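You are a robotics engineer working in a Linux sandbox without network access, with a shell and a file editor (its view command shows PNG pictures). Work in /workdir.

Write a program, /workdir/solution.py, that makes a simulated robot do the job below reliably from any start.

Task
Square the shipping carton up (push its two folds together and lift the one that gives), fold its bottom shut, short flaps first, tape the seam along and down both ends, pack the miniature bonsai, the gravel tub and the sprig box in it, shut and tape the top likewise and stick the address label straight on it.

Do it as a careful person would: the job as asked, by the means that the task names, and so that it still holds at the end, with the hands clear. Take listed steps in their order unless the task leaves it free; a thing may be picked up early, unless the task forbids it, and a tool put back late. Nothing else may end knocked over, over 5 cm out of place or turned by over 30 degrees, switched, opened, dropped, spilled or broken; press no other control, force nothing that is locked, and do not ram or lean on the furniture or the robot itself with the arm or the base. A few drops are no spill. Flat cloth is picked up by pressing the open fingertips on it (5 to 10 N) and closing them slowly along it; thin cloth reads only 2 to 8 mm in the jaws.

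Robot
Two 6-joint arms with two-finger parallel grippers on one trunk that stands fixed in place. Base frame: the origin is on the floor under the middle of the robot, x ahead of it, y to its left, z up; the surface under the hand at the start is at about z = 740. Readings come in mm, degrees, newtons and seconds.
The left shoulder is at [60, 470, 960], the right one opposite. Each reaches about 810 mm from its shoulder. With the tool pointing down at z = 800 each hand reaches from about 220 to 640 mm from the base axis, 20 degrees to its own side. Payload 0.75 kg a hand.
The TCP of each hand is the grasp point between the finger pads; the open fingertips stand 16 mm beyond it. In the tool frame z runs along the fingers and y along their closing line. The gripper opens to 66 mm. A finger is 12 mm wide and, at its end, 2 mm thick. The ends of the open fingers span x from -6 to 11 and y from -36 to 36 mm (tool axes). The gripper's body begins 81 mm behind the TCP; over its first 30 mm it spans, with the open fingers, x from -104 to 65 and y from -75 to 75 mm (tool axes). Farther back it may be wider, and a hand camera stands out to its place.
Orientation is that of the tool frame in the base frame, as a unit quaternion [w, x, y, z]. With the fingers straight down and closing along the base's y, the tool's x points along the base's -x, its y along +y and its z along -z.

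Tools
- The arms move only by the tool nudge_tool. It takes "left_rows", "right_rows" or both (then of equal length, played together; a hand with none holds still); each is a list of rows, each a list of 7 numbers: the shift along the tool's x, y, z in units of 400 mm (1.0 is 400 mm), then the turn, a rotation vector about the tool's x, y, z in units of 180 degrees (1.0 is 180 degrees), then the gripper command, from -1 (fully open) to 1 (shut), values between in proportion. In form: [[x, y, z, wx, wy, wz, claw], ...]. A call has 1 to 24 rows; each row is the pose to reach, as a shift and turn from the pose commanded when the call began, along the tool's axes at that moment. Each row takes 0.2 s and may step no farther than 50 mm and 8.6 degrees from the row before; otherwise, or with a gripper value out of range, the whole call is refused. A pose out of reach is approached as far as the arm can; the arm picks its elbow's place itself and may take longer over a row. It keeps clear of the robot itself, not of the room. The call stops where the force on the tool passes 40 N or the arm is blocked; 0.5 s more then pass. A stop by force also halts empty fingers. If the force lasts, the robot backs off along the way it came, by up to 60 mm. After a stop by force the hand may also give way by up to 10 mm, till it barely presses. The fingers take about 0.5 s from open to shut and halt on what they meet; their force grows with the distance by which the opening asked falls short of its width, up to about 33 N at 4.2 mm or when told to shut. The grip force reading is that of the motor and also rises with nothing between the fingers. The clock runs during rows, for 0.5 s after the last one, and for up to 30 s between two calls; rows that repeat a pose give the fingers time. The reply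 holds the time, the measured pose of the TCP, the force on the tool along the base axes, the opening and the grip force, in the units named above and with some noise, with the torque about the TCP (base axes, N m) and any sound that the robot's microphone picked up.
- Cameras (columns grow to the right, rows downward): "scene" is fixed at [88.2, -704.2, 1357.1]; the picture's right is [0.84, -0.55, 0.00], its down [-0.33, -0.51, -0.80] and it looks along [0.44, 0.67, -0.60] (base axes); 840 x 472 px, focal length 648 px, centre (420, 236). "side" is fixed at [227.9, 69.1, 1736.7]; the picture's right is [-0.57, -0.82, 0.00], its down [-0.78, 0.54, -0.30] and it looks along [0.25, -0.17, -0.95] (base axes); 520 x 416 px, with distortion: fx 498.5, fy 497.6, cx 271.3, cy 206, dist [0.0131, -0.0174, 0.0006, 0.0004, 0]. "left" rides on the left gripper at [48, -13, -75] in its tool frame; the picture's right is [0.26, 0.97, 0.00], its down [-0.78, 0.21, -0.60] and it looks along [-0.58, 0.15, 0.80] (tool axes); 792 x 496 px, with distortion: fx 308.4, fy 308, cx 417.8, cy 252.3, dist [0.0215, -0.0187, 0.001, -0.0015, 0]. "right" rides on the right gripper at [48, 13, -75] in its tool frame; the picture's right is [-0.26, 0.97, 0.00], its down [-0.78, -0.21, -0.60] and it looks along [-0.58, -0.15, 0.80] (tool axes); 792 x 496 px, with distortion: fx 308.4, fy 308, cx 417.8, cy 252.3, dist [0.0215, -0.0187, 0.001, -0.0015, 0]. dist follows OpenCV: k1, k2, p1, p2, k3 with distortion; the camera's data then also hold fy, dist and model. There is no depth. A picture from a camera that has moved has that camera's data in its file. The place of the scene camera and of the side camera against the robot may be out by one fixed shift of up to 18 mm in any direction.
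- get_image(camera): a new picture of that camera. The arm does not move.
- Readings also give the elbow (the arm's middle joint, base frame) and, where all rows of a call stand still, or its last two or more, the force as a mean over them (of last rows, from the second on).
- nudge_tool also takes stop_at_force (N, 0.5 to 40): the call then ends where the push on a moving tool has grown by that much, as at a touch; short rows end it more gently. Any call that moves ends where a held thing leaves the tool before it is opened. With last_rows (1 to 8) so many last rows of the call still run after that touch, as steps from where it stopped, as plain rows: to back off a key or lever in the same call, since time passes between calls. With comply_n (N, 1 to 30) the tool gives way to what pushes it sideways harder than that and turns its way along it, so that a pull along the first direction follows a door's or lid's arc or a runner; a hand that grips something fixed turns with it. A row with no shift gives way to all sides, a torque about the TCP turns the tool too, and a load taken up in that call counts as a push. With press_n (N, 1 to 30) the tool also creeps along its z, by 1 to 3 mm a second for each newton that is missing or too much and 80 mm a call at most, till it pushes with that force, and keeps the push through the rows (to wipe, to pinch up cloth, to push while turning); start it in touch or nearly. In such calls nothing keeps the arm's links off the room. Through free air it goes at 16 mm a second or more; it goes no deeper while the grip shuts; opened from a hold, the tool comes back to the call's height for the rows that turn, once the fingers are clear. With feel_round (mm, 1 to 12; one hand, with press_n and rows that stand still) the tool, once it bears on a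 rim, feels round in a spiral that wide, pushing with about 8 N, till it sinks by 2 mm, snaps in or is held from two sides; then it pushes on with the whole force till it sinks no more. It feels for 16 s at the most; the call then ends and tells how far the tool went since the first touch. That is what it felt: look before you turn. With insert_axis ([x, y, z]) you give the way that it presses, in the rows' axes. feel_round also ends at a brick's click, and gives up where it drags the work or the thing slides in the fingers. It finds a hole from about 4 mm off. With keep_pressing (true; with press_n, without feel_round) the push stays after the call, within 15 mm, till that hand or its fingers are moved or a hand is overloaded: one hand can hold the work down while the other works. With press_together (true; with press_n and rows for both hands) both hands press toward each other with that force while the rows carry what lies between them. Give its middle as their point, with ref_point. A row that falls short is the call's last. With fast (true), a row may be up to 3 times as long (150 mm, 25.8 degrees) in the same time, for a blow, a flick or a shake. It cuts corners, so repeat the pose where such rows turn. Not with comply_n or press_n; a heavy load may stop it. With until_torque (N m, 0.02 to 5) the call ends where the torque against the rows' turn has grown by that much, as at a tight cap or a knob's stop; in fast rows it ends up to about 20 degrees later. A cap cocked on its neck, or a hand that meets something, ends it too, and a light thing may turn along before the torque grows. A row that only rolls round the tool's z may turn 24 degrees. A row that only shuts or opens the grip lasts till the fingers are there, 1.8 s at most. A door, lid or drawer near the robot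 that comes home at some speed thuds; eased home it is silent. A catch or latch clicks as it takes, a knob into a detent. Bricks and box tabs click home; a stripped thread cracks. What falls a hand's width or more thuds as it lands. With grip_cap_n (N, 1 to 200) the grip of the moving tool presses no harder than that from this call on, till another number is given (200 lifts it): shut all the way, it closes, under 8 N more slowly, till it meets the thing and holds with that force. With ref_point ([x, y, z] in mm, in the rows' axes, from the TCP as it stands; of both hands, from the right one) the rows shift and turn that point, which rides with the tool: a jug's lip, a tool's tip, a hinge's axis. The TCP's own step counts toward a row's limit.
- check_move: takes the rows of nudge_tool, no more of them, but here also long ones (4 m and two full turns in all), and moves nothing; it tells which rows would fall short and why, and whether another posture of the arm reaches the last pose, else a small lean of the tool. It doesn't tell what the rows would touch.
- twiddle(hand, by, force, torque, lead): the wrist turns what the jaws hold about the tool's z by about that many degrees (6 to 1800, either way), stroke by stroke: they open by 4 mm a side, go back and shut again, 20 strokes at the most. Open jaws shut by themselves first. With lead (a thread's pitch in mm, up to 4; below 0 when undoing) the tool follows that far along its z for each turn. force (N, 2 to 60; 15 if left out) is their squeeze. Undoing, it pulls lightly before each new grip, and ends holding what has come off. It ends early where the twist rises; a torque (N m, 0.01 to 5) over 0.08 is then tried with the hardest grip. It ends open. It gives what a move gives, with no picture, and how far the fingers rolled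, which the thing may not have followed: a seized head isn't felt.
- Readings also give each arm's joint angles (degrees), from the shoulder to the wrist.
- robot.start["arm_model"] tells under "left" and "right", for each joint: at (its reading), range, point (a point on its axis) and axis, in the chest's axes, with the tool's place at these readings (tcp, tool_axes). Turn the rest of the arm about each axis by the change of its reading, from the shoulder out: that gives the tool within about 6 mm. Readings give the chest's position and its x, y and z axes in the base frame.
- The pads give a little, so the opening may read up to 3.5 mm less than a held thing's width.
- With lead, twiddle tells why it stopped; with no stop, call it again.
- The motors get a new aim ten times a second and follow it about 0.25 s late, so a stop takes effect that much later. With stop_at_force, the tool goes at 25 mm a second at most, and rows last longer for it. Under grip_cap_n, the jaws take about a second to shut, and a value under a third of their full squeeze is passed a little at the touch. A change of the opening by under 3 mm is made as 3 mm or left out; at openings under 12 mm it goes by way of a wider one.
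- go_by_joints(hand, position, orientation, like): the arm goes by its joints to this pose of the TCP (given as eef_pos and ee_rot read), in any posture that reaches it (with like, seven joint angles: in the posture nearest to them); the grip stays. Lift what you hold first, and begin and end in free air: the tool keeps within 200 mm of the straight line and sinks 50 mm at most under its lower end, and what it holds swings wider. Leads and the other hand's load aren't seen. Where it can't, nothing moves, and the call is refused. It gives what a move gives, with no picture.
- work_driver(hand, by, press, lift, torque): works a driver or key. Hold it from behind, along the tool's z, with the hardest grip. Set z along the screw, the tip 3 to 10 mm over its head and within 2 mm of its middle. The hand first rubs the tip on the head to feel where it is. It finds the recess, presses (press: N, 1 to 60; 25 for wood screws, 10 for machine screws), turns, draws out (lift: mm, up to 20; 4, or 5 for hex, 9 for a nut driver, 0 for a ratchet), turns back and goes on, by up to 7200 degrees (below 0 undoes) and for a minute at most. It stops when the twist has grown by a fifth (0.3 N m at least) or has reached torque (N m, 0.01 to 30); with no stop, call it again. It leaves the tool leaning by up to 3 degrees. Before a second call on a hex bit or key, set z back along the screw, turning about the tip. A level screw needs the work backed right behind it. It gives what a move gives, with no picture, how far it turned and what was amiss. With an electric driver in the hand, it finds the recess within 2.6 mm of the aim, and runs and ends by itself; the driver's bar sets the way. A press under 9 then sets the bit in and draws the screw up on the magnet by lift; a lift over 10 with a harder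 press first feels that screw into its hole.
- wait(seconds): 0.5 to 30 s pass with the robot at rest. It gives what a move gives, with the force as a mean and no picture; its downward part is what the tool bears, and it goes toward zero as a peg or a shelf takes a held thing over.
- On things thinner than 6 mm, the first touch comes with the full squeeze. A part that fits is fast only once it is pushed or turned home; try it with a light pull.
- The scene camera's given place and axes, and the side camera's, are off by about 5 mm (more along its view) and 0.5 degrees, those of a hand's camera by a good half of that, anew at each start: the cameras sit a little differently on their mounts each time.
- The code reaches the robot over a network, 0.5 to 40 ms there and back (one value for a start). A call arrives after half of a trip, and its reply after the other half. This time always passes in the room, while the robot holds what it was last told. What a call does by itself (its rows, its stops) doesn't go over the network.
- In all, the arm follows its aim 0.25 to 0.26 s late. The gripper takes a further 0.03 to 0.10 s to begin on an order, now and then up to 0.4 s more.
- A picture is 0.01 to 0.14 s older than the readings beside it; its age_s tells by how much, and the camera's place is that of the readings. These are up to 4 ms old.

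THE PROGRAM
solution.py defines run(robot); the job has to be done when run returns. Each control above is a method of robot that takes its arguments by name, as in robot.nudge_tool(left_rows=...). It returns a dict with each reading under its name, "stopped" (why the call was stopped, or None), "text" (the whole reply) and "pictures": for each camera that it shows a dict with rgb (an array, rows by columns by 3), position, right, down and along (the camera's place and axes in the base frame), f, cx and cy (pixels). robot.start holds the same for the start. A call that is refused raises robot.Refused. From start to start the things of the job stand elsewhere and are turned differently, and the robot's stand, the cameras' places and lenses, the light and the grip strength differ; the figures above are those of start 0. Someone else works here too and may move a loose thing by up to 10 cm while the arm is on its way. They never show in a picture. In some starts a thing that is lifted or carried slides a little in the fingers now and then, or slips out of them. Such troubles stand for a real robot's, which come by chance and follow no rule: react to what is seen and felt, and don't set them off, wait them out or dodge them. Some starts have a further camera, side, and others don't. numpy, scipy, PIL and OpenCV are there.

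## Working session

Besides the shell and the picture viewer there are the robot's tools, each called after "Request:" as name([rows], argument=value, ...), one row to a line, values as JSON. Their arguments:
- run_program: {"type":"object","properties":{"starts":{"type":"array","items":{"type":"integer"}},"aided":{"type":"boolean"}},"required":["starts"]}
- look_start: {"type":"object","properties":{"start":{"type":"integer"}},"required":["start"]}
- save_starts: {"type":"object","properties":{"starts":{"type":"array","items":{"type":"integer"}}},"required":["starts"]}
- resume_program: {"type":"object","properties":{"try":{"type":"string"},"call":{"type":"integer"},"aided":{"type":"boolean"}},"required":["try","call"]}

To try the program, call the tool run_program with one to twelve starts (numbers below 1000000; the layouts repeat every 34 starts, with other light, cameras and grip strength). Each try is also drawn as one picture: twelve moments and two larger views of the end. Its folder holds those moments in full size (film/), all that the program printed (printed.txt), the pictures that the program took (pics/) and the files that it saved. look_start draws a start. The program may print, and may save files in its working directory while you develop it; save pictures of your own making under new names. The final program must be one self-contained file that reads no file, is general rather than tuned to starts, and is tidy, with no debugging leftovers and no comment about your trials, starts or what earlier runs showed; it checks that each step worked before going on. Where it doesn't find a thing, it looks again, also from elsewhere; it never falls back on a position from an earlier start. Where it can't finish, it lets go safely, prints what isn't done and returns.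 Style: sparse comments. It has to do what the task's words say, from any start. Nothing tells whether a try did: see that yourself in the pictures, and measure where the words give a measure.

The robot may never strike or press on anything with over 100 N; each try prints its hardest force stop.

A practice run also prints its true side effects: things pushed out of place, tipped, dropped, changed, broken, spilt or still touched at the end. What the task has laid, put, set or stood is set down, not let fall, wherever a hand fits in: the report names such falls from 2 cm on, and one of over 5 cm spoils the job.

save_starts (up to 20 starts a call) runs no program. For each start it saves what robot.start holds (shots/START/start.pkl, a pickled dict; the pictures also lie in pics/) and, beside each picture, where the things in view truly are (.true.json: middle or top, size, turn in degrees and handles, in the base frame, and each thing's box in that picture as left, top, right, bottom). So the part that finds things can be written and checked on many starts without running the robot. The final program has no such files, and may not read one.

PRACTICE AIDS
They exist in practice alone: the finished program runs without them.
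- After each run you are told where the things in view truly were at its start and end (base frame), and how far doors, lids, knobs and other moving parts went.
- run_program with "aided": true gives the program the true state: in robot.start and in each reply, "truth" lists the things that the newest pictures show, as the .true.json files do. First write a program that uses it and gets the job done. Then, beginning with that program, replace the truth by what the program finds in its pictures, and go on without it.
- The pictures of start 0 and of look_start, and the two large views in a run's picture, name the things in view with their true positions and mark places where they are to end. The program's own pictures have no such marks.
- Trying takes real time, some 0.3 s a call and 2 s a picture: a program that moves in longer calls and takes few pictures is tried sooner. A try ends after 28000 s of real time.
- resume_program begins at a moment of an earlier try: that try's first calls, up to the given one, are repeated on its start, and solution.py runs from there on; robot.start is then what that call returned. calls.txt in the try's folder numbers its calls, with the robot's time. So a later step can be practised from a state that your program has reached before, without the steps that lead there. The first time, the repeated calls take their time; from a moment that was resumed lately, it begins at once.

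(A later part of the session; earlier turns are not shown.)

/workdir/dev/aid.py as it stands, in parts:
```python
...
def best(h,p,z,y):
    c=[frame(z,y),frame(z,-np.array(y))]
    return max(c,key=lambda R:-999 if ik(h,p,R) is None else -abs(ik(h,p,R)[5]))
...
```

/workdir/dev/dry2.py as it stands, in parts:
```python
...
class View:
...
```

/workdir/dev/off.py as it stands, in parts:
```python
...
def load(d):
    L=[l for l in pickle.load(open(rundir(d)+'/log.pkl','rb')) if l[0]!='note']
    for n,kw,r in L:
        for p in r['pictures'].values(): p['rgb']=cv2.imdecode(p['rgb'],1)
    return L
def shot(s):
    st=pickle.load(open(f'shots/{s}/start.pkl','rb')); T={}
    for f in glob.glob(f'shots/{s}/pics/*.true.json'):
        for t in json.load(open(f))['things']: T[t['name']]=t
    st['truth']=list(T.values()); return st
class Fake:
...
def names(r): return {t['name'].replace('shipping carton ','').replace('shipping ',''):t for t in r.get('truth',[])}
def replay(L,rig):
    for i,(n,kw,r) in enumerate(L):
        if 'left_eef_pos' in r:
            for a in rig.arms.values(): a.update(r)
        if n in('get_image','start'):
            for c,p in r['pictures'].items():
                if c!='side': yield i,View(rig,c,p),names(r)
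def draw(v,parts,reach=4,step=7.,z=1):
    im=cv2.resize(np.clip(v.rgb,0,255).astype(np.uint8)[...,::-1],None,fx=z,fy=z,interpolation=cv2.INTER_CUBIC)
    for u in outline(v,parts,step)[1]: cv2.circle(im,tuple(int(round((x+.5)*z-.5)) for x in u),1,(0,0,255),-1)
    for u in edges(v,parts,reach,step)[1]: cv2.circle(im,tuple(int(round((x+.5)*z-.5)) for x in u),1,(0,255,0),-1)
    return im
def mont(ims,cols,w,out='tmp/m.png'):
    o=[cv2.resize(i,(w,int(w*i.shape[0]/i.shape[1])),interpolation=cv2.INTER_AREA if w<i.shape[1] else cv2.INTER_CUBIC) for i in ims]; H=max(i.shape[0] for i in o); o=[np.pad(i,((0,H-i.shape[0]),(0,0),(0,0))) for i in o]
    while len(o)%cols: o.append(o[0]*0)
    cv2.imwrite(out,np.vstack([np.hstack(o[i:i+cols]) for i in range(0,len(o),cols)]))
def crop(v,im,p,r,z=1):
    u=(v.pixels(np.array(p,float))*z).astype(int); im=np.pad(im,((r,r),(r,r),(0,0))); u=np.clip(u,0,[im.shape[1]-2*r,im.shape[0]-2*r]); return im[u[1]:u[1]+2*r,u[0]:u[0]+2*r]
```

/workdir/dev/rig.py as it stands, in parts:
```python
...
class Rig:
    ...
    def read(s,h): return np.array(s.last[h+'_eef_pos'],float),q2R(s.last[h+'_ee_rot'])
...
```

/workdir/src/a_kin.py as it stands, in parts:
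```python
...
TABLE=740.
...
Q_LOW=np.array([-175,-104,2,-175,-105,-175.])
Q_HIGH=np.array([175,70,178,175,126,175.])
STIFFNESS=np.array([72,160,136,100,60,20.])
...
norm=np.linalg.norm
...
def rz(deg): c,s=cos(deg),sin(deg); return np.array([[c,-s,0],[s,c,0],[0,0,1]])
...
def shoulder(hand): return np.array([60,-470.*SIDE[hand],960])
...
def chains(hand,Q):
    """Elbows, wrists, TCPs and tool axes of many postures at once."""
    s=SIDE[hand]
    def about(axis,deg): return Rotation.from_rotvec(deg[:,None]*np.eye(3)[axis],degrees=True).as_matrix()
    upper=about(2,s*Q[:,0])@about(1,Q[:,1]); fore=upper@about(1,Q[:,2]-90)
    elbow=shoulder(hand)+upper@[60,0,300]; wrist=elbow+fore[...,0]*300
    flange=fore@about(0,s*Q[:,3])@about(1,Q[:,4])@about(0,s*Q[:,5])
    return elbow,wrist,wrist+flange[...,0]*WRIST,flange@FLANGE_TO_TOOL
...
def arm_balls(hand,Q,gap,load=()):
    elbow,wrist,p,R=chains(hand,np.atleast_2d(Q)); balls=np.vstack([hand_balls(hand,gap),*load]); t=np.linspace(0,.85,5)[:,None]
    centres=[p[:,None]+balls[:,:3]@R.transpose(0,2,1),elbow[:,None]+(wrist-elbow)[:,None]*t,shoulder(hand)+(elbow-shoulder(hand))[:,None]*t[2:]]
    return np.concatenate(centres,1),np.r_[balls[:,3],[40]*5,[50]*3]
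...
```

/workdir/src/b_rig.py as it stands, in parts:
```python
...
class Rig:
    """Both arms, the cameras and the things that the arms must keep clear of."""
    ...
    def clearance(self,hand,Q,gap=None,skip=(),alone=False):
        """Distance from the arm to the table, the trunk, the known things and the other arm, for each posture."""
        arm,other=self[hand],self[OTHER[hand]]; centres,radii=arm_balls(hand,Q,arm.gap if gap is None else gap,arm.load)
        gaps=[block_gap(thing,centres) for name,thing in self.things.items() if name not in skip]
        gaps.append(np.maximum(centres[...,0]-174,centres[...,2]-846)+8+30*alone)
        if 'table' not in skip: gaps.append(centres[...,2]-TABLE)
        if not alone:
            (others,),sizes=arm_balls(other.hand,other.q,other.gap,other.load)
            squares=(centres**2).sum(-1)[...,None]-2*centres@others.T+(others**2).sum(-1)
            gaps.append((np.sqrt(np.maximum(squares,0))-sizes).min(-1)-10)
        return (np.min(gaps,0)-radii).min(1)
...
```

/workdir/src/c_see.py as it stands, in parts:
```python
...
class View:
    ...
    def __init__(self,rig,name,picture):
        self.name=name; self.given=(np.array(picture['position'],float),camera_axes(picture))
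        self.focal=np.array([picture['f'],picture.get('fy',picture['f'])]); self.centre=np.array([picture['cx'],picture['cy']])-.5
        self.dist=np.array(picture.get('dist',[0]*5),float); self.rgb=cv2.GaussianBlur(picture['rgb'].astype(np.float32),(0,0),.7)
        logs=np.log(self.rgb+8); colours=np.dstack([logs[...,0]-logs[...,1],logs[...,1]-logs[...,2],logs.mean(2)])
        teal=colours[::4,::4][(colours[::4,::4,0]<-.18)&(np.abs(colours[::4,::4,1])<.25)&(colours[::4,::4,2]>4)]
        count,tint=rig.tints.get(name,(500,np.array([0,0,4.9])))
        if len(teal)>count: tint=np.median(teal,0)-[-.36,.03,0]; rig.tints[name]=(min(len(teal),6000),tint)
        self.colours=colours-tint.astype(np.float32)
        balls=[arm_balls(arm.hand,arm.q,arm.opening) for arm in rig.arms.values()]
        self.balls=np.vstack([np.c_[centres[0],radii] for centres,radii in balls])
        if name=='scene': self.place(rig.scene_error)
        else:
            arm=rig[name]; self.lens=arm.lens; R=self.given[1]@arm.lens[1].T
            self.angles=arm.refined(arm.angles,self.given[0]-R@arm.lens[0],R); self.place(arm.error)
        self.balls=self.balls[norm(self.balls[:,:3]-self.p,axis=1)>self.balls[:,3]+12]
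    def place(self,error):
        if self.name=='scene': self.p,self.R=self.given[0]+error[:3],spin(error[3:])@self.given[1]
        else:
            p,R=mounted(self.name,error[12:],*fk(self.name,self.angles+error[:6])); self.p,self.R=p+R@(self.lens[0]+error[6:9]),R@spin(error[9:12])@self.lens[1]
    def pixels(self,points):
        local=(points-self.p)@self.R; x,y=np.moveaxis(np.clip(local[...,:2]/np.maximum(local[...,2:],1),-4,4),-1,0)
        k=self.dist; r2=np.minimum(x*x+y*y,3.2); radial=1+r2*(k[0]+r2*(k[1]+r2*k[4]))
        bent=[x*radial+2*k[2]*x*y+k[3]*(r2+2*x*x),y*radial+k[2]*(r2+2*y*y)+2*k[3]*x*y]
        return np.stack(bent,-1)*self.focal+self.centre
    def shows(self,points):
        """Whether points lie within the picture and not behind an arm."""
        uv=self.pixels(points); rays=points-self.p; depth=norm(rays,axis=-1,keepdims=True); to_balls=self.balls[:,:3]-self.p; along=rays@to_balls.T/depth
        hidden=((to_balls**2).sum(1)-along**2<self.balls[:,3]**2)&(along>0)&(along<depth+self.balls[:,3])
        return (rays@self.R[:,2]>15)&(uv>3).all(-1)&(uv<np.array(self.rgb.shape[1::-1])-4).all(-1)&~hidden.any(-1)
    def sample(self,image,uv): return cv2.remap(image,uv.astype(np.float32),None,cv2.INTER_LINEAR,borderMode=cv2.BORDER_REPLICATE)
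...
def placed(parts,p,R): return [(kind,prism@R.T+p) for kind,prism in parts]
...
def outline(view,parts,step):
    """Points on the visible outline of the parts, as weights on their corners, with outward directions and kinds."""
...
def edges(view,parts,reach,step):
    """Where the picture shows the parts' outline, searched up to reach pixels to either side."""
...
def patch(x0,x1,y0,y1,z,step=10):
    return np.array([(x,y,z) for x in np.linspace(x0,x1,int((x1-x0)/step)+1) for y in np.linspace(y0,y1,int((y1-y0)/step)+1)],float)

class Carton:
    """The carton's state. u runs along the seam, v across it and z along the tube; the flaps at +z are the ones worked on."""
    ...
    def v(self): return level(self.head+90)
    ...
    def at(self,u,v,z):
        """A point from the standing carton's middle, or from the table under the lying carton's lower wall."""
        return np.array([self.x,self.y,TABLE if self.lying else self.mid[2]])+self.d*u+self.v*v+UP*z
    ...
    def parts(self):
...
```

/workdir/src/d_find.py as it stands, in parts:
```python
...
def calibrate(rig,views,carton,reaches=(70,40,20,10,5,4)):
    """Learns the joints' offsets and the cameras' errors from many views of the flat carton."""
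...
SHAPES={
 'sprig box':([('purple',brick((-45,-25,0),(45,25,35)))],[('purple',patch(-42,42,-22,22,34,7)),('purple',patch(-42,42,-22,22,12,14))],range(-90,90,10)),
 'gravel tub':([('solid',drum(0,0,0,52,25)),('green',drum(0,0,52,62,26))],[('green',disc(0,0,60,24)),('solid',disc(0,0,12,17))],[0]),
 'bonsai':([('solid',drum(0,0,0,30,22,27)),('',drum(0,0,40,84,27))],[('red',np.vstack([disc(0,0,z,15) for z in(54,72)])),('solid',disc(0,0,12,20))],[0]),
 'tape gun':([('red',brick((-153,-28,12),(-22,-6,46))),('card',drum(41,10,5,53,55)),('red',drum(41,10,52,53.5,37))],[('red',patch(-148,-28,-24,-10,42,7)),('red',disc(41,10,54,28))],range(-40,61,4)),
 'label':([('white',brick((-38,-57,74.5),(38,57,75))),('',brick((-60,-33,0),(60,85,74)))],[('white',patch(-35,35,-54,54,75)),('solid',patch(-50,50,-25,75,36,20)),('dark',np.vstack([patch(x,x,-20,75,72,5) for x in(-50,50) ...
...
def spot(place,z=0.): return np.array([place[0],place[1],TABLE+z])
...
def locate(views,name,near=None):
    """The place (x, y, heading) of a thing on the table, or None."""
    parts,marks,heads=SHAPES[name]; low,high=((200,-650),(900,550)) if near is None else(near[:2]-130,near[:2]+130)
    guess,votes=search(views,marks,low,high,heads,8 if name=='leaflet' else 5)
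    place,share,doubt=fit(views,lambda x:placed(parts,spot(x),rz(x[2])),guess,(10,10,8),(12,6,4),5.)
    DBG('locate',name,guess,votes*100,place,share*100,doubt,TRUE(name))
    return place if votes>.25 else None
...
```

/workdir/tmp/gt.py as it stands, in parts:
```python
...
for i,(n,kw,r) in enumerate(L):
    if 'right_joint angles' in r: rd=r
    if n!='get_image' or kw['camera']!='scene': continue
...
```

```bash
cd /workdir && cat > tmp/t6.py <<'E'
exec(open('/workdir/dev/off.py').read())
def TRUE(n): return ''
OUT={}
def DBG(_,name,guess,votes,place,share,doubt,t): OUT[name]=(guess,votes,place,share)
P={}
for s in range(34):
    st=shot(s); rig=Rig(Fake(st)); V=[View(rig,c,st['pictures'][c]) for c in('scene','left','right')]; T=names(st); o=''
    for n in SHAPES:
        locate(V,n); g,v,p,sh=OUT[n]; t=next((t for k,t in T.items() if n in k and 'feeder' not in k),None); P[s,n]=g
        o+=' %s %d:'%(n[:3],v)+('%d'%norm(g[:2]-t['centre'][:2]) if t and n not in('tape gun','leaflet') else '%d,%d,%d'%tuple(g))
    print(s,o)
pickle.dump(P,open('tmp/rough.pkl','wb'))
E
python3 tmp/t6.py
```

```text
0  spr 50:20 gra 64:13 bon 73:8 tap 66:555,-470,12 lab 43:379 lea 64:808,-138,-90
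1  spr 0:67 gra 37:2 bon 74:609 tap 69:415,-510,12 lab 42:439 lea 46:792,-178,-90
2  spr 4:13 gra 50:9 bon 66:13 tap 34:510,-525,0 lab 46:445 lea 49:840,-186,-85
3  spr 33:11 gra 21:450 bon 66:41 tap 43:425,-580,-20 lab 46:365 lea 42:784,-362,-85
4  spr 59:6 gra 61:35 bon 66:729 tap 73:510,-480,0 lab 50:37 lea 53:832,-274,-90
5  spr 26:9 gra 20:414 bon 53:665 tap 46:410,-500,-4 lab 46:493 lea 45:776,-250,-90
6  spr 26:5 gra 20:289 bon 66:742 tap 34:490,-505,20 lab 40:507 lea 39:744,-98,-85
7  spr 10:15 gra 62:19 bon 52:4 tap 19:520,-530,12 lab 40:657 lea 49:848,-154,-90
8  spr 11:14 gra 57:37 bon 66:643 tap 58:625,-625,-4 lab 35:642 lea 38:872,-178,-100
9  spr 25:21 gra 69:33 bon 66:553 tap 58:525,-480,8 lab 40:490 lea 48:760,-90,-90
10  spr 45:5 gra 43:12 bon 66:572 tap 51:540,-480,-4 lab 44:486 lea 46:904,-306,-85
11  spr 20:2 gra 67:11 bon 68:11 tap 28:510,-395,8 lab 40:420 lea 46:872,-146,-95
12  spr 20:14 gra 24:27 bon 66:542 tap 32:445,-505,-8 lab 45:421 lea 29:792,-282,-95
13  spr 32:5 gra 62:32 bon 66:33 tap 6:620,-430,0 lab 37:717 lea 37:824,-106,-95
14  spr 0:238 gra 69:11 bon 66:33 tap 35:400,-635,36 lab 45:408 lea 40:824,-226,-85
15  spr 28:8 gra 34:13 bon 72:7 tap 37:500,-495,-12 lab 42:550 lea 51:832,-266,-80
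16  spr 21:5 gra 63:38 bon 66:565 tap 45:565,-535,12 lab 46:459 lea 49:880,-186,-90
17  spr 10:10 gra 63:12 bon 62:11 tap 30:480,-610,-28 lab 44:10 lea 54:896,-546,-50
18  spr 11:4 gra 66:6 bon 66:559 tap 58:500,-465,12 lab 44:465 lea 36:832,-274,-90
19  spr 11:13 gra 66:11 bon 69:558 tap 55:440,-480,4 lab 46:459 lea 41:784,-218,-95
20  spr 24:23 gra 68:9 bon 77:11 tap 51:455,-595,20 lab 43:428 lea 33:728,-202,-90
21  spr 40:4 gra 77:1 bon 73:780 tap 68:435,-500,8 lab 42:340 lea 48:784,-130,-95
22  spr 50:9 gra 67:7 bon 79:15 tap 69:395,-580,20 lab 43:407 lea 45:720,-242,-95
23  spr 39:26 gra 24:26 bon 66:596 tap 58:495,-475,-4 lab 49:407 lea 46:808,-226,-85
24  spr 42:4 gra 60:7 bon 66:7 tap 40:500,-480,-8 lab 48:462 lea 58:840,-130,-95
25  spr 39:8 gra 57:16 bon 70:2 tap 40:420,-445,0 lab 40:545 lea 43:800,-90,-85
26  spr 49:23 gra 45:6 bon 66:619 tap 62:525,-580,12 lab 46:356 lea 29:880,-338,-95
27  spr 0:380 gra 59:12 bon 66:10 tap 34:485,-650,44 lab 42:391 lea 48:744,-226,-90
28  spr 14:15 gra 58:12 bon 66:7 tap 27:515,-615,-8 lab 50:457 lea 40:744,-282,-90
29  spr 0:799 gra 20:673 bon 66:543 tap 55:470,-475,32 lab 43:384 lea 56:832,-146,-90
30  spr 9:30 gra 20:460 bon 42:728 tap 39:510,-530,0 lab 45:431 lea 34:824,-162,-90
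31  spr 39:9 gra 56:5 bon 66:9 tap 58:590,-520,-8 lab 40:607 lea 37:840,-202,-100
32  spr 29:19 gra 22:21 bon 45:8 tap 17:485,-615,60 lab 44:507 lea 19:872,-338,-90
33  spr 7:12 gra 63:39 bon 66:551 tap 60:480,-465,12 lab 50:399 lea 34:816,-122,-85
```

```bash
cd /workdir && python3 dev/dry2.py 0:32 2>&1 | grep -v ': ok' | tail; ./bd
```

```text
(no output)
```

Request:
run_program(starts=[0,8,14,29], aided=true)

```text
start 0: the program ran to its end; ended at 92 s after 49 calls; force stops 0; side effects: none; picture: runs/078_start0/film.png
truly, at the start (base frame, mm): shipping carton middle [378.0, -83.0, 742.0], turned -62.0 degrees; miniature bonsai middle [362.0, 198.0, 783.0], turned 145.0 degrees; shipping carton inside top [334.0, -106.0, 818.0], turned -62.0 degrees; gravel tub middle [288.0, 104.0, 771.0], turned -175.0 degrees; sprig box middle [497.0, 205.0, 757.0], turned 128.0 degrees; address label middle [607.0, 207.0, 815.0], turned -89.0 degrees; shipping carton left bottom flap middle [282.0, -94.0, 748.0], turned to 0.0 degrees (shut 90.0, open 0.0); shipping carton front bottom flap middle [294.0, -127.0, 742.0], turned to 0.0 degrees (shut 90.0, open 0.0); shipping carton left wall middle [361.0, -52.0, 748.0], turned to 2.0 degrees (shut 90.0, open 0.0); shipping carton back bottom flap middle [364.0, -260.0, 751.0], turned to 0.0 degrees (shut 90.0, open 0.0); shipping carton back wall middle [447.0, -216.0, 751.0], turned to 178.0 degrees (shut 90.0, open 0.0); shipping carton right bottom flap middle [384.0, -289.0, 744.0], turned to -0.0 degrees (shut 90.0, open 0.0); shipping carton right wall middle [464.0, -247.0, 744.0], turned to 2.0 degrees (shut 90.0, open 0.0); shipping carton left top flap middle [441.0, -11.0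, 748.0], turned to 0.0 degrees (shut 90.0, open 0.0); shipping carton front top flap middle [461.0, -40.0, 742.0], turned to 0.0 degrees (shut 90.0, open 0.0); label feeder middle [633.0, 208.0, 777.0], turned -89.0 degrees
truly, at the end (base frame, mm): shipping carton middle [378.0, -83.0, 742.0], turned -62.0 degrees; miniature bonsai middle [362.0, 198.0, 783.0], turned 145.0 degrees; shipping carton inside top [334.0, -106.0, 818.0], turned -62.0 degrees; gravel tub middle [288.0, 104.0, 771.0], turned -175.0 degrees; sprig box middle [497.0, 205.0, 757.0], turned 128.0 degrees; address label middle [607.0, 207.0, 815.0], turned -89.0 degrees; shipping carton right bottom flap middle [384.0, -289.0, 744.0], turned to -0.0 degrees (shut 90.0, open 0.0); shipping carton back bottom flap middle [364.0, -260.0, 751.0], turned to 0.0 degrees (shut 90.0, open 0.0); shipping carton right wall middle [464.0, -247.0, 744.0], turned to 2.0 degrees (shut 90.0, open 0.0); shipping carton back wall middle [447.0, -216.0, 751.0], turned to 178.0 degrees (shut 90.0, open 0.0); red tape gun middle [552.0, -476.0, 769.0], turned 11.0 degrees; shipping carton front bottom flap middle [294.0, -127.0, 742.0], turned to 0.0 degrees (shut 90.0, open 0.0); shipping carton left bottom flap middle [282.0, -94.0, 748.0], turned to 0.0 degrees (shut 90.0, open 0.0); shipping carton right top flap middle [543.0, -205.0, 744.0], turned to -0.0 degrees (shut 90.0, open 0.0); shipping carton back top flap middle [530.0, -173.0, 751.0], turned to 0.0 degrees (shut 90.0, open 0.0)
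truly, parts that move: shipping carton left bottom flap turns from 90 (shut) to 0 (open) degrees: 0 at the start, 0 to 0 on the way, 0 at the end; shipping carton front bottom flap turns from 90 (shut) to 0 (open) degrees: 0 at the start, 0 to 0 on the way, 0 at the end; shipping carton left wall turns from 90 (shut) to 0 (open) degrees: 2 at the start, 2 to 2 on the way, 2 at the end; shipping carton back bottom flap turns from 90 (shut) to 0 (open) degrees: 0 at the start, 0 to 0 on the way, 0 at the end; shipping carton back wall turns from 90 (shut) to 0 (open) degrees: 178 at the start, 178 to 178 on the way, 178 at the end; shipping carton right bottom flap turns from 90 (shut) to 0 (open) degrees: -0 at the start, -0 to -0 on the way, -0 at the end; shipping carton right wall turns from 90 (shut) to 0 (open) degrees: 2 at the start, 2 to 2 on the way, 2 at the end; shipping carton left top flap turns from 90 (shut) to 0 (open) degrees: 0 at the start, 0 to 0 on the way, 0 at the end

start 8: the program ran to its end; ended at 41 s after 29 calls; force stops 0; side effects: none; picture: runs/078_start8/film.png
truly, at the start (base frame, mm): shipping carton middle [420.0, -168.0, 742.0], turned -91.0 degrees; miniature bonsai middle [497.0, 26.0, 783.0], turned -38.0 degrees; shipping carton inside top [371.0, -167.0, 818.0], turned -91.0 degrees; gravel tub middle [311.0, -4.0, 771.0], turned -116.0 degrees; sprig box middle [422.0, 232.0, 757.0], turned 98.0 degrees; address label middle [531.0, 196.0, 815.0], turned -62.0 degrees; shipping carton back wall middle [419.0, -317.0, 751.0], turned to 178.0 degrees (shut 90.0, open 0.0); shipping carton left wall middle [421.0, -132.0, 748.0], turned to 2.0 degrees (shut 90.0, open 0.0); shipping carton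 front bottom flap middle [327.0, -166.0, 742.0], turned to 0.0 degrees (shut 90.0, open 0.0); shipping carton back bottom flap middle [325.0, -316.0, 751.0], turned to 0.0 degrees (shut 90.0, open 0.0); shipping carton left bottom flap middle [331.0, -131.0, 748.0], turned to 0.0 degrees (shut 90.0, open 0.0); shipping carton front top flap middle [514.0, -169.0, 742.0], turned to 0.0 degrees (shut 90.0, open 0.0); shipping carton back top flap middle [512.0, -319.0, 751.0], turned to 0.0 degrees (shut 90.0, open 0.0); shipping carton left top flap middle [511.0, -134.0, 748.0], turned to 0.0 degrees (shut 90.0, open 0.0); medium roof middle [660.0, 835.0, 749.0], turned -90.0 degrees
truly, at the end (base frame, mm): shipping carton middle [420.0, -168.0, 742.0], turned -91.0 degrees; miniature bonsai middle [497.0, 26.0, 783.0], turned -38.0 degrees; shipping carton inside top [371.0, -167.0, 818.0], turned -91.0 degrees; gravel tub middle [311.0, -4.0, 771.0], turned -116.0 degrees; sprig box middle [422.0, 232.0, 757.0], turned 98.0 degrees; address label middle [531.0, 196.0, 815.0], turned -62.0 degrees; shipping carton right bottom flap middle [328.0, -352.0, 744.0], turned to -0.0 degrees (shut 90.0, open 0.0); shipping carton back bottom flap middle [325.0, -316.0, 751.0], turned to 0.0 degrees (shut 90.0, open 0.0); shipping carton right wall middle [418.0, -353.0, 744.0], turned to 2.0 degrees (shut 90.0, open 0.0); shipping carton back wall middle [419.0, -317.0, 751.0], turned to 178.0 degrees (shut 90.0, open 0.0); shipping carton front bottom flap middle [327.0, -166.0, 742.0], turned to 0.0 degrees (shut 90.0, open 0.0); shipping carton left bottom flap middle [331.0, -131.0, 748.0], turned to 0.0 degrees (shut 90.0, open 0.0); shipping carton back top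 flap middle [512.0, -319.0, 751.0], turned to 0.0 degrees (shut 90.0, open 0.0); label feeder middle [554.0, 208.0, 777.0], turned -62.0 degrees; shipping carton left wall middle [421.0, -132.0, 748.0], turned to 2.0 degrees (shut 90.0, open 0.0)
truly, parts that move: shipping carton back wall turns from 90 (shut) to 0 (open) degrees: 178 at the start, 178 to 178 on the way, 178 at the end; shipping carton left wall turns from 90 (shut) to 0 (open) degrees: 2 at the start, 2 to 2 on the way, 2 at the end; shipping carton front bottom flap turns from 90 (shut) to 0 (open) degrees: 0 at the start, 0 to 0 on the way, 0 at the end; shipping carton back bottom flap turns from 90 (shut) to 0 (open) degrees: 0 at the start, 0 to 0 on the way, 0 at the end; shipping carton left bottom flap turns from 90 (shut) to 0 (open) degrees: 0 at the start, 0 to 0 on the way, 0 at the end; shipping carton front top flap turns from 90 (shut) to 0 (open) degrees: 0 at the start, 0 to 0 on the way, 0 at the end; shipping carton back top flap turns from 90 (shut) to 0 (open) degrees: 0 at the start, 0 to 0 on the way, 0 at the end; shipping carton left top flap turns from 90 (shut) to 0 (open) degrees: 0 at the start, 0 to 0 on the way, 0 at the end

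start 14: the program ran to its end; ended at 79 s after 52 calls; force stops 0; side effects: none; picture: runs/078_start14/film.png
truly, at the start (base frame, mm): shipping carton middle [476.0, -144.0, 742.0], turned -72.0 degrees; miniature bonsai middle [618.0, -74.0, 783.0], turned 147.0 degrees; shipping carton inside top [429.0, -160.0, 818.0], turned -72.0 degrees; gravel tub middle [438.0, 86.0, 771.0], turned 43.0 degrees; sprig box middle [326.0, 23.0, 757.0], turned -81.0 degrees; address label middle [595.0, 84.0, 815.0], turned -74.0 degrees; shipping carton front bottom flap middle [387.0, -174.0, 742.0], turned to 0.0 degrees (shut 90.0, open 0.0); shipping carton left bottom flap middle [380.0, -139.0, 748.0], turned to 0.0 degrees (shut 90.0, open 0.0); shipping carton back bottom flap middle [434.0, -316.0, 751.0], turned to 0.0 degrees (shut 90.0, open 0.0); shipping carton left wall middle [465.0, -111.0, 748.0], turned to 2.0 degrees (shut 90.0, open 0.0); shipping carton right bottom flap middle [449.0, -348.0, 744.0], turned to -0.0 degrees (shut 90.0, open 0.0); shipping carton back wall middle [523.0, -286.0, 751.0], turned to 178.0 degrees (shut 90.0, open 0.0); shipping carton right wall middle [534.0, -320.0, 744.0], turned to 2.0 degrees (shut 90.0, open 0.0); label feeder middle [620.0, 91.0, 777.0], turned -74.0 degrees; shipping carton left top flap middle [550.0, -82.0, 748.0], turned to 0.0 degrees (shut 90.0, open 0.0); shipping carton front top flap middle [565.0, -114.0, 742.0], turned to 0.0 degrees (shut 90.0, open 0.0)
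truly, at the end (base frame, mm): shipping carton middle [476.0, -144.0, 742.0], turned -72.0 degrees; miniature bonsai middle [618.0, -74.0, 783.0], turned 147.0 degrees; shipping carton inside top [429.0, -160.0, 818.0], turned -72.0 degrees; gravel tub middle [438.0, 86.0, 771.0], turned 43.0 degrees; sprig box middle [326.0, 23.0, 757.0], turned -81.0 degrees; address label middle [595.0, 84.0, 815.0], turned -74.0 degrees; shipping carton back bottom flap middle [434.0, -316.0, 751.0], turned to 0.0 degrees (shut 90.0, open 0.0); shipping carton right bottom flap middle [449.0, -348.0, 744.0], turned to -0.0 degrees (shut 90.0, open 0.0); red tape gun middle [483.0, -571.0, 769.0], turned 25.0 degrees; shipping carton right wall middle [534.0, -320.0, 744.0], turned to 2.0 degrees (shut 90.0, open 0.0); shipping carton back wall middle [523.0, -286.0, 751.0], turned to 178.0 degrees (shut 90.0, open 0.0); shipping carton front bottom flap middle [387.0, -174.0, 742.0], turned to 0.0 degrees (shut 90.0, open 0.0); shipping carton left bottom flap middle [380.0, -139.0, 748.0], turned to 0.0 degrees (shut 90.0, open 0.0); label feeder middle [620.0, 91.0, 777.0], turned -74.0 degrees; shipping carton right top flap middle [620.0, -291.0, 744.0], turned to -0.0 degrees (shut 90.0, open 0.0); shipping carton back top flap middle [612.0, -257.0, 751.0], turned to 0.0 degrees (shut 90.0, open 0.0)
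truly, parts that move: shipping carton front bottom flap turns from 90 (shut) to 0 (open) degrees: 0 at the start, 0 to 0 on the way, 0 at the end; shipping carton left bottom flap turns from 90 (shut) to 0 (open) degrees: 0 at the start, 0 to 0 on the way, 0 at the end; shipping carton back bottom flap turns from 90 (shut) to 0 (open) degrees: 0 at the start, 0 to 0 on the way, 0 at the end; shipping carton left wall turns from 90 (shut) to 0 (open) degrees: 2 at the start, 2 to 2 on the way, 2 at the end; shipping carton right bottom flap turns from 90 (shut) to 0 (open) degrees: -0 at the start, -0 to -0 on the way, -0 at the end; shipping carton back wall turns from 90 (shut) to 0 (open) degrees: 178 at the start, 178 to 178 on the way, 178 at the end; shipping carton right wall turns from 90 (shut) to 0 (open) degrees: 2 at the start, 2 to 2 on the way, 2 at the end; shipping carton left top flap turns from 90 (shut) to 0 (open) degrees: 0 at the start, 0 to 0 on the way, 0 at the end

start 29: the program ran to its end; ended at 87 s after 46 calls; force stops 0; side effects: none; picture: runs/078_start29/film.png
truly, at the start (base frame, mm): shipping carton middle [416.0, -97.0, 742.0], turned -96.0 degrees; miniature bonsai middle [385.0, 78.0, 783.0], turned -136.0 degrees; shipping carton inside top [367.0, -93.0, 818.0], turned -96.0 degrees; gravel tub middle [288.0, 58.0, 771.0], turned 5.0 degrees; sprig box middle [320.0, 242.0, 757.0], turned 75.0 degrees; address label middle [555.0, 220.0, 815.0], turned -90.0 degrees; shipping carton left bottom flap middle [330.0, -54.0, 748.0], turned to 0.0 degrees (shut 90.0, open 0.0); shipping carton front bottom flap middle [323.0, -88.0, 742.0], turned to 0.0 degrees (shut 90.0, open 0.0); label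 feeder middle [581.0, 220.0, 777.0], turned -90.0 degrees; shipping carton back bottom flap middle [308.0, -237.0, 751.0], turned to 0.0 degrees (shut 90.0, open 0.0); shipping carton left wall middle [419.0, -62.0, 748.0], turned to 2.0 degrees (shut 90.0, open 0.0); shipping carton right bottom flap middle [308.0, -273.0, 744.0], turned to -0.0 degrees (shut 90.0, open 0.0); shipping carton back wall middle [401.0, -247.0, 751.0], turned to 178.0 degrees (shut 90.0, open 0.0); shipping carton right wall middle [398.0, -282.0, 744.0], turned to 2.0 degrees (shut 90.0, open 0.0); shipping carton left top flap middle [509.0, -71.0, 748.0], turned to 0.0 degrees (shut 90.0, open 0.0); shipping carton front top flap middle [509.0, -107.0, 742.0], turned to 0.0 degrees (shut 90.0, open 0.0)
truly, at the end (base frame, mm): shipping carton middle [416.0, -97.0, 742.0], turned -96.0 degrees; miniature bonsai middle [385.0, 78.0, 783.0], turned -136.0 degrees; shipping carton inside top [367.0, -93.0, 818.0], turned -96.0 degrees; gravel tub middle [288.0, 58.0, 771.0], turned 5.0 degrees; sprig box middle [320.0, 242.0, 757.0], turned 75.0 degrees; address label middle [555.0, 220.0, 815.0], turned -90.0 degrees; shipping carton right bottom flap middle [308.0, -273.0, 744.0], turned to -0.0 degrees (shut 90.0, open 0.0); shipping carton back bottom flap middle [308.0, -237.0, 751.0], turned to 0.0 degrees (shut 90.0, open 0.0); shipping carton right wall middle [398.0, -282.0, 744.0], turned to 2.0 degrees (shut 90.0, open 0.0); shipping carton back wall middle [401.0, -247.0, 751.0], turned to 178.0 degrees (shut 90.0, open 0.0); shipping carton front bottom flap middle [323.0, -88.0, 742.0], turned to 0.0 degrees (shut 90.0, open 0.0); shipping carton left bottom flap middle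 [330.0, -54.0, 748.0], turned to 0.0 degrees (shut 90.0, open 0.0); shipping carton right top flap middle [487.0, -290.0, 744.0], turned to -0.0 degrees (shut 90.0, open 0.0); shipping carton back top flap middle [495.0, -256.0, 751.0], turned to 0.0 degrees (shut 90.0, open 0.0); shipping carton left wall middle [419.0, -62.0, 748.0], turned to 2.0 degrees (shut 90.0, open 0.0); red tape gun middle [464.0, -456.0, 769.0], turned 10.0 degrees
truly, parts that move: shipping carton left bottom flap turns from 90 (shut) to 0 (open) degrees: 0 at the start, 0 to 0 on the way, 0 at the end; shipping carton front bottom flap turns from 90 (shut) to 0 (open) degrees: 0 at the start, 0 to 0 on the way, 0 at the end; shipping carton back bottom flap turns from 90 (shut) to 0 (open) degrees: 0 at the start, 0 to 0 on the way, 0 at the end; shipping carton left wall turns from 90 (shut) to 0 (open) degrees: 2 at the start, 2 to 2 on the way, 2 at the end; shipping carton right bottom flap turns from 90 (shut) to 0 (open) degrees: -0 at the start, -0 to -0 on the way, -0 at the end; shipping carton back wall turns from 90 (shut) to 0 (open) degrees: 178 at the start, 178 to 178 on the way, 178 at the end; shipping carton right wall turns from 90 (shut) to 0 (open) degrees: 2 at the start, 2 to 2 on the way, 2 at the end; shipping carton left top flap turns from 90 (shut) to 0 (open) degrees: 0 at the start, 0 to 0 on the way, 0 at the end
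```

```bash
cd /workdir && cat > out <<'E'
#!/bin/bash
# out [run prefix] [grep pattern]
n=${1:-$(ls runs | tail -1 | cut -c1-3)}; for d in runs/$n*; do echo "# $d"; grep -v '^ *$' $d/out.txt | grep -E "${2:-.}" | cut -c1-${3:-200}; done
E
chmod +x out; ./out; cat > tmp/t7.py <<'E'
exec(open('/workdir/dev/off.py').read())
L=load('078_start8'); mont([p['rgb'][...,::-1].copy() for n,kw,r in L[1:] for p in r['pictures'].values()][:12],4,400)
E
python3 tmp/t7.py
```

```text
# runs/078_start0
== 0 find the things #0
49 calibrated 0.3 376,-81,-62,-5.8,-8.2,-4.4,0.1,0,0.4 0,0,-0.1,-0.7,1.6,1.2,0,-0.7,2,0.2,0,0,0.7,-0.2,-0.4,0,0.1,0 -0.2,0,-0.3,1,0.3,-2.6,2,-0.6,-2.4,0.4,0,0,-0.3,0.8,-2.3,0,0.2,0
49 share 66 |T 378,-83 y-62 t0 
survey:550
Trouble: the views of the flat carton do not agree
end 49 91.8
# runs/078_start14
== 0 find the things #0
44 calibrated 0.4 482,-142,-71,-5.6,-1.3,-4.6,-0.3,0,0 -0.5,-0.3,-0.1,1.3,-1.2,1.6,-2,2.5,1.4,0,-0.1,0,0.3,0.1,-0.5,-0.1,0.3,0 -0.1,-0.1,-0.2,0.5,-1.7,0.2,-2,0.1,-0.5,0.1,-0.2,0,0.1,0,-1.3,0,0.3,0
44 share 96 |T 476,-144 y-72 t0 lw2
52 locate sprig box 330,25,-90 40 331,24,-81 86 0.2,0.2,0.2 |T 326,23,757 y-81 t0
52 locate gravel tub 445,85,0 74 442,87,1.3 63 0.3,0.2,2.5 |T 438,86,771 y43 t0
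52 locate bonsai 630,-70,0 91 623,-72,2 82 0.8,0.5,5.7 |T 618,-74,783 y147 t0
52 locate tape gun 490,-565,24 84 487,-572,24 68 0.3,0.3,0.2 |T 483,-571,769 y25 t0
52 locate label 610,90,-75 51 600,86,-73 91 0.5,0.4,0.3 |T 595,84,815 y-74 t0
52 locate leaflet 808,-234,-85 61 804,-229,-87 69 0.4,0.4,0.1 |T -
52 edge 0,254
end 52 None
# runs/078_start29
== 0 find the things #0
survey:547 look_from:520 travel:266 play:199
Trouble: right hand out of reach, approached as far as the arm can: row 19 (row 19: the arm would meet the robot's body; short by 3.0 mm and 5.0 degrees)
end 46 86.8
# runs/078_start8
== 0 find the things #0
survey:547 look_from:520 travel:266 play:199
Trouble: right hand out of reach, approached as far as the arm can: row 17 (row 17: the arm would meet the robot's body; short by 6.0 mm and 9.0 degrees)
end 29 40.6
```

```bash
cd /workdir && cat > tmp/t7.py <<'E'
exec(open('/workdir/dev/off.py').read())
for run in('078_start8','078_start29'):
    L=load(run); r=L[-1][2]; print(r['right_joint angles'],r['right_eef_pos'],r['left_eef_pos'],r['right_elbow']); q=np.delete(r['right_joint angles'],2); c,rr=arm_balls('right',q,66); print(chains('right',q[None])[1],(np.maximum(c[0,:,0]-174,c[0,:,2]-846)-rr).min())
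L=load('078_start0'); rig=Rig(Fake(L[0][2])); V=[v for i,v,_ in replay(L,rig) if i]
C,q=calibrate(rig,V,Carton(378,-83,-62,2,True)); print(q,[(v.name[0],len(e[1]),e[3]) for v in V for e in [edges(v,C.parts(),2,9.)]])
mont([draw(v,C.parts()) for v in V[:16]],4,440)
E
python3 tmp/t7.py
```

```text
[55.1, -65.3, 0.0, 160.1, -32.2, 68.1, -42.7] [205.5, -434.4, 952.0] [289.9, 399.6, 1030.0] [-82.1, -673.0, 1138.9]
[[  89.4 -427.8 1114.8]] 71.88244610398795
[110.7, -23.7, 0.0, 158.0, -60.3, 69.3, -95.2] [164.2, -286.7, 933.8] [288.2, 400.5, 1029.6] [83.0, -532.0, 1258.9]
[[   7.3 -330.6 1049.3]] 55.07075659437692
0.7022268254790264 [('s', 147, np.int64(156)), ('l', 28, np.int64(28)), ('r', 111, np.int64(111)), ('s', 108, np.int64(121)), ('l', 80, np.int64(81)), ('l', 113, np.int64(114)), ('l', 95, np.int64(95)), ('l', 0, np.int64(94)), ('l', 0, np.int64(131)), ('l', 0, np.int64(115)), ('l', 56, np.int64(56)), ('l', 0, np.int64(116)), ('r', 100, np.int64(109)), ('r', 44, np.int64(45)), ('r', 88, np.int64(92)), ('r', 86, np.int64(87)), ('r', 90, np.int64(90)), ('r', 94, np.int64(104)), ('r', 84, np.int64(84)), ('r', 101, np.int64(103))]
```

View /workdir/tmp/m.png

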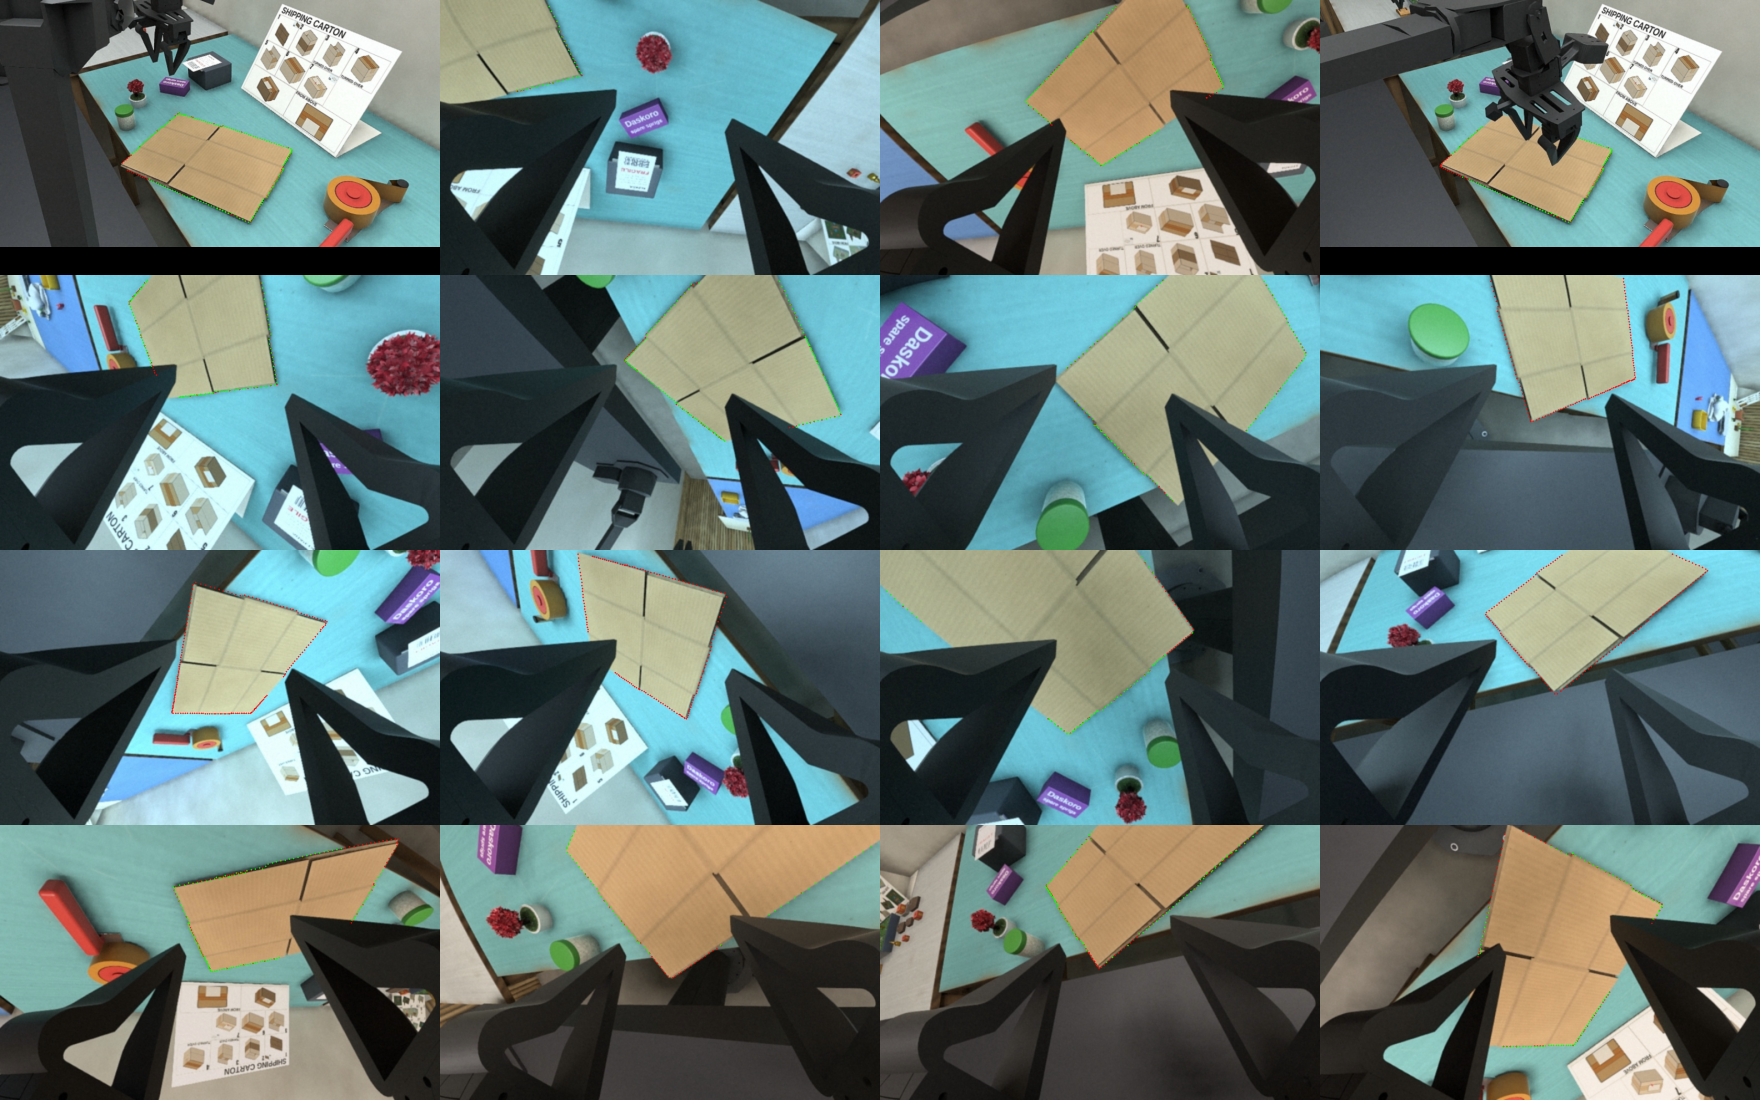

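```bash
cd /workdir && python3 - <<'E'
s=open('src/c_see.py').read()
a=s.index("        teal=colours"); b=s.index("        balls=[")
s=s[:a]+"""        few=colours[::4,::4]; teal=(few[...,0]<-.18)&(np.abs(few[...,1])<.25)&(few[...,2]>4); unclipped=few[teal&(self.rgb[::4,::4].max(2)<225)]
        count,tint=rig.tints.get(name,(300,np.zeros(2)))
        if len(unclipped)>count: tint=np.median(unclipped[:,:2],0)-[-.36,.03]; rig.tints[name]=(len(unclipped),tint)
        self.colours=colours-np.float32([*tint,np.median(few[teal][:,2]) if teal.sum()>800 else 5])
"""+s[b:]
open('src/c_see.py','w').write(s)
s=open('src/a_kin.py').read()
s=s.replace("Q_HIGH=np.array([175,70,178,","Q_HIGH=np.array([175,70,155,")
open('src/a_kin.py','w').write(s)
s=open('src/b_rig.py').read()
s=s.replace("        if 'table' not in skip:","        gaps.append(np.maximum(norm(centres[...,:2]-shoulder(hand)[:2],axis=-1)-70,centres[...,2]-1020)+999*(np.arange(len(radii))>=len(radii)-8))\n        if 'table' not in skip:")
open('src/b_rig.py','w').write(s)
E
cat > tmp/t7.py <<'E'
exec(open('/workdir/dev/off.py').read())
for run,C in(('078_start0',Carton(378,-83,-62,2,True)),('078_start14',Carton(476,-144,-72,2,True)),('078_start29',Carton(416,-97,-96,2,True))):
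    L=load(run); rig=Rig(Fake(L[0][2])); V=[v for i,v,_ in replay(L,rig) if i]
    C,q=calibrate(rig,V,C); print(q,[(v.name[0],len(e[1]),int(e[3])) for v in V for e in [edges(v,C.parts(),2,9.)] if len(e[1])<.85*e[3]],{k:(t[1]*100).round() for k,t in rig.tints.items()})
    for v in V[::3]:
        P=np.array([[C.at(u,w,12) for u in range(-90,250,20)] for w in range(-110,111,20)]); ok=v.shows(P); c=v.sample(v.colours,v.pixels(P))[ok]
        if len(c): print(v.name[0],(np.median(c,0)*100).round(),end=' ')
    print()
E
python3 tmp/t7.py
```

```text
0.8567694720334553 [('l', 0, 116)] {'scene': array([-4., -4.]), 'right': array([4., 1.]), 'left': array([ 16., -13.])}
s [20. 34. -3.] s [20. 33. -1.] l [16. 31. 10.] l [16. 30. 38.] r [18. 31. -5.] r [18. 32. -2.] r [18. 32.  2.] 
0.9562841530054644 [('l', 12, 15)] {'scene': array([-7., -7.]), 'right': array([-3., -4.]), 'left': array([-1., -4.])}
s [22. 34.  1.] s [22. 33.  2.] l [20. 32.  3.] l [20. 32.  4.] r [19. 32. -4.] r [19. 32.  3.] r [19. 32.  6.] 
0.9336986301369863 [] {'scene': array([-5., -3.]), 'right': array([-4., -3.]), 'left': array([-1., -3.])}
s [23. 34.  5.] s [22. 34.  7.] l [20. 33.  0.] l [20. 33. 12.] r [19. 33. -0.] r [ 20.  34. -13.] r [20. 32.  4.] 
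```

```bash
cd /workdir && python3 - <<'E'
s=open('src/c_see.py').read()
a=s.index("        logs=np.log"); b=s.index("        balls=[")
s=s[:a]+s[b:]
s=s.replace("""    def place(self,error):""","""        self.balance(rig.tints)
    def balance(self,tints):
        \"\"\"Takes out the camera's colour cast and exposure by the look of the table.\"\"\"
        logs=np.log(self.rgb+8); self.colours=np.dstack([logs[...,0]-logs[...,1],logs[...,1]-logs[...,2],logs.mean(2)])
        points=patch(320,700,-500,440,TABLE,12)[None]; uv=self.pixels(points); colours=self.sample(self.colours,uv)
        teal=self.shows(points)&(colours[...,0]<-.18)&(np.abs(colours[...,1])<.25)&(colours[...,2]>4)
        unclipped=colours[teal&(self.sample(self.rgb,uv).max(2)<235)]; count,tint=tints.get(self.name,(40,np.zeros(2)))
        if len(unclipped)>max(count,.6*teal.sum()): tint=np.median(unclipped[:,:2],0)-[-.36,.03]; tints[self.name]=(len(unclipped),tint)
        self.colours-=np.float32([*tint,np.median(colours[teal][:,2]) if teal.sum()>30 else 5])
    def place(self,error):""")
open('src/c_see.py','w').write(s)
E
python3 tmp/t7.py; cat > tmp/t8.py <<'E'
exec(open('/workdir/dev/off.py').read())
def TRUE(n): return ''
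L=load('078_start14'); rig=Rig(Fake(L[0][2])); V=[v for i,v,_ in replay(L,rig) if i]; C,q=calibrate(rig,V,Carton(476,-144,-72,2,True)); ims=[]
for n,z,r in(('tape gun',30,0),('gravel tub',30,0),('bonsai',40,0),('label',60,0),('leaflet',100,0)):
    x=locate(V,n); parts=placed(SHAPES[n][0],spot(x),rz(x[2])); best=sorted(V,key=lambda v:-len(outline(v,parts,5)[1])/norm(v.p-spot(x))**.7)
    for v in best[:3]:
        size={'tape gun':170,'leaflet':280,'label':110}.get(n,65)*v.focal[0]/((spot(x,z)-v.p)@v.R[:,2]); k=max(1,int(150/size+.5)); ims.append(crop(v,draw(v,parts,4,5,k),spot(x,z),int(size*k),k))
mont(ims,5,350)
E
python3 tmp/t8.py
```

```text
0.9177789642285105 [] {'scene': array([-5., -4.]), 'right': array([3., 2.]), 'left': array([-19., -11.])}
s [20. 34.  0.] s [20. 33. -2.] l [18. 31. -3.] l [18. 31. -2.] r [18. 31. -3.] r [19. 32. -3.] r [19. 32. -0.] 
0.9514129895884977 [] {'scene': array([-7., -7.]), 'right': array([-4., -4.]), 'left': array([-2., -4.])}
s [22. 34.  2.] s [22. 33.  2.] l [21. 32.  3.] l [21. 32. -2.] r [20. 32.  1.] r [20. 32.  2.] r [20. 32.  1.] 
0.9451152579582875 [] {'scene': array([-5., -3.]), 'right': array([-4., -3.]), 'left': array([-3., -3.])}
s [23. 34.  4.] s [22. 34.  1.] l [21. 33. -1.] l [21. 33.  3.] r [21. 33.  2.] r [ 21.  34. -12.] r [21. 32.  2.] 
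```

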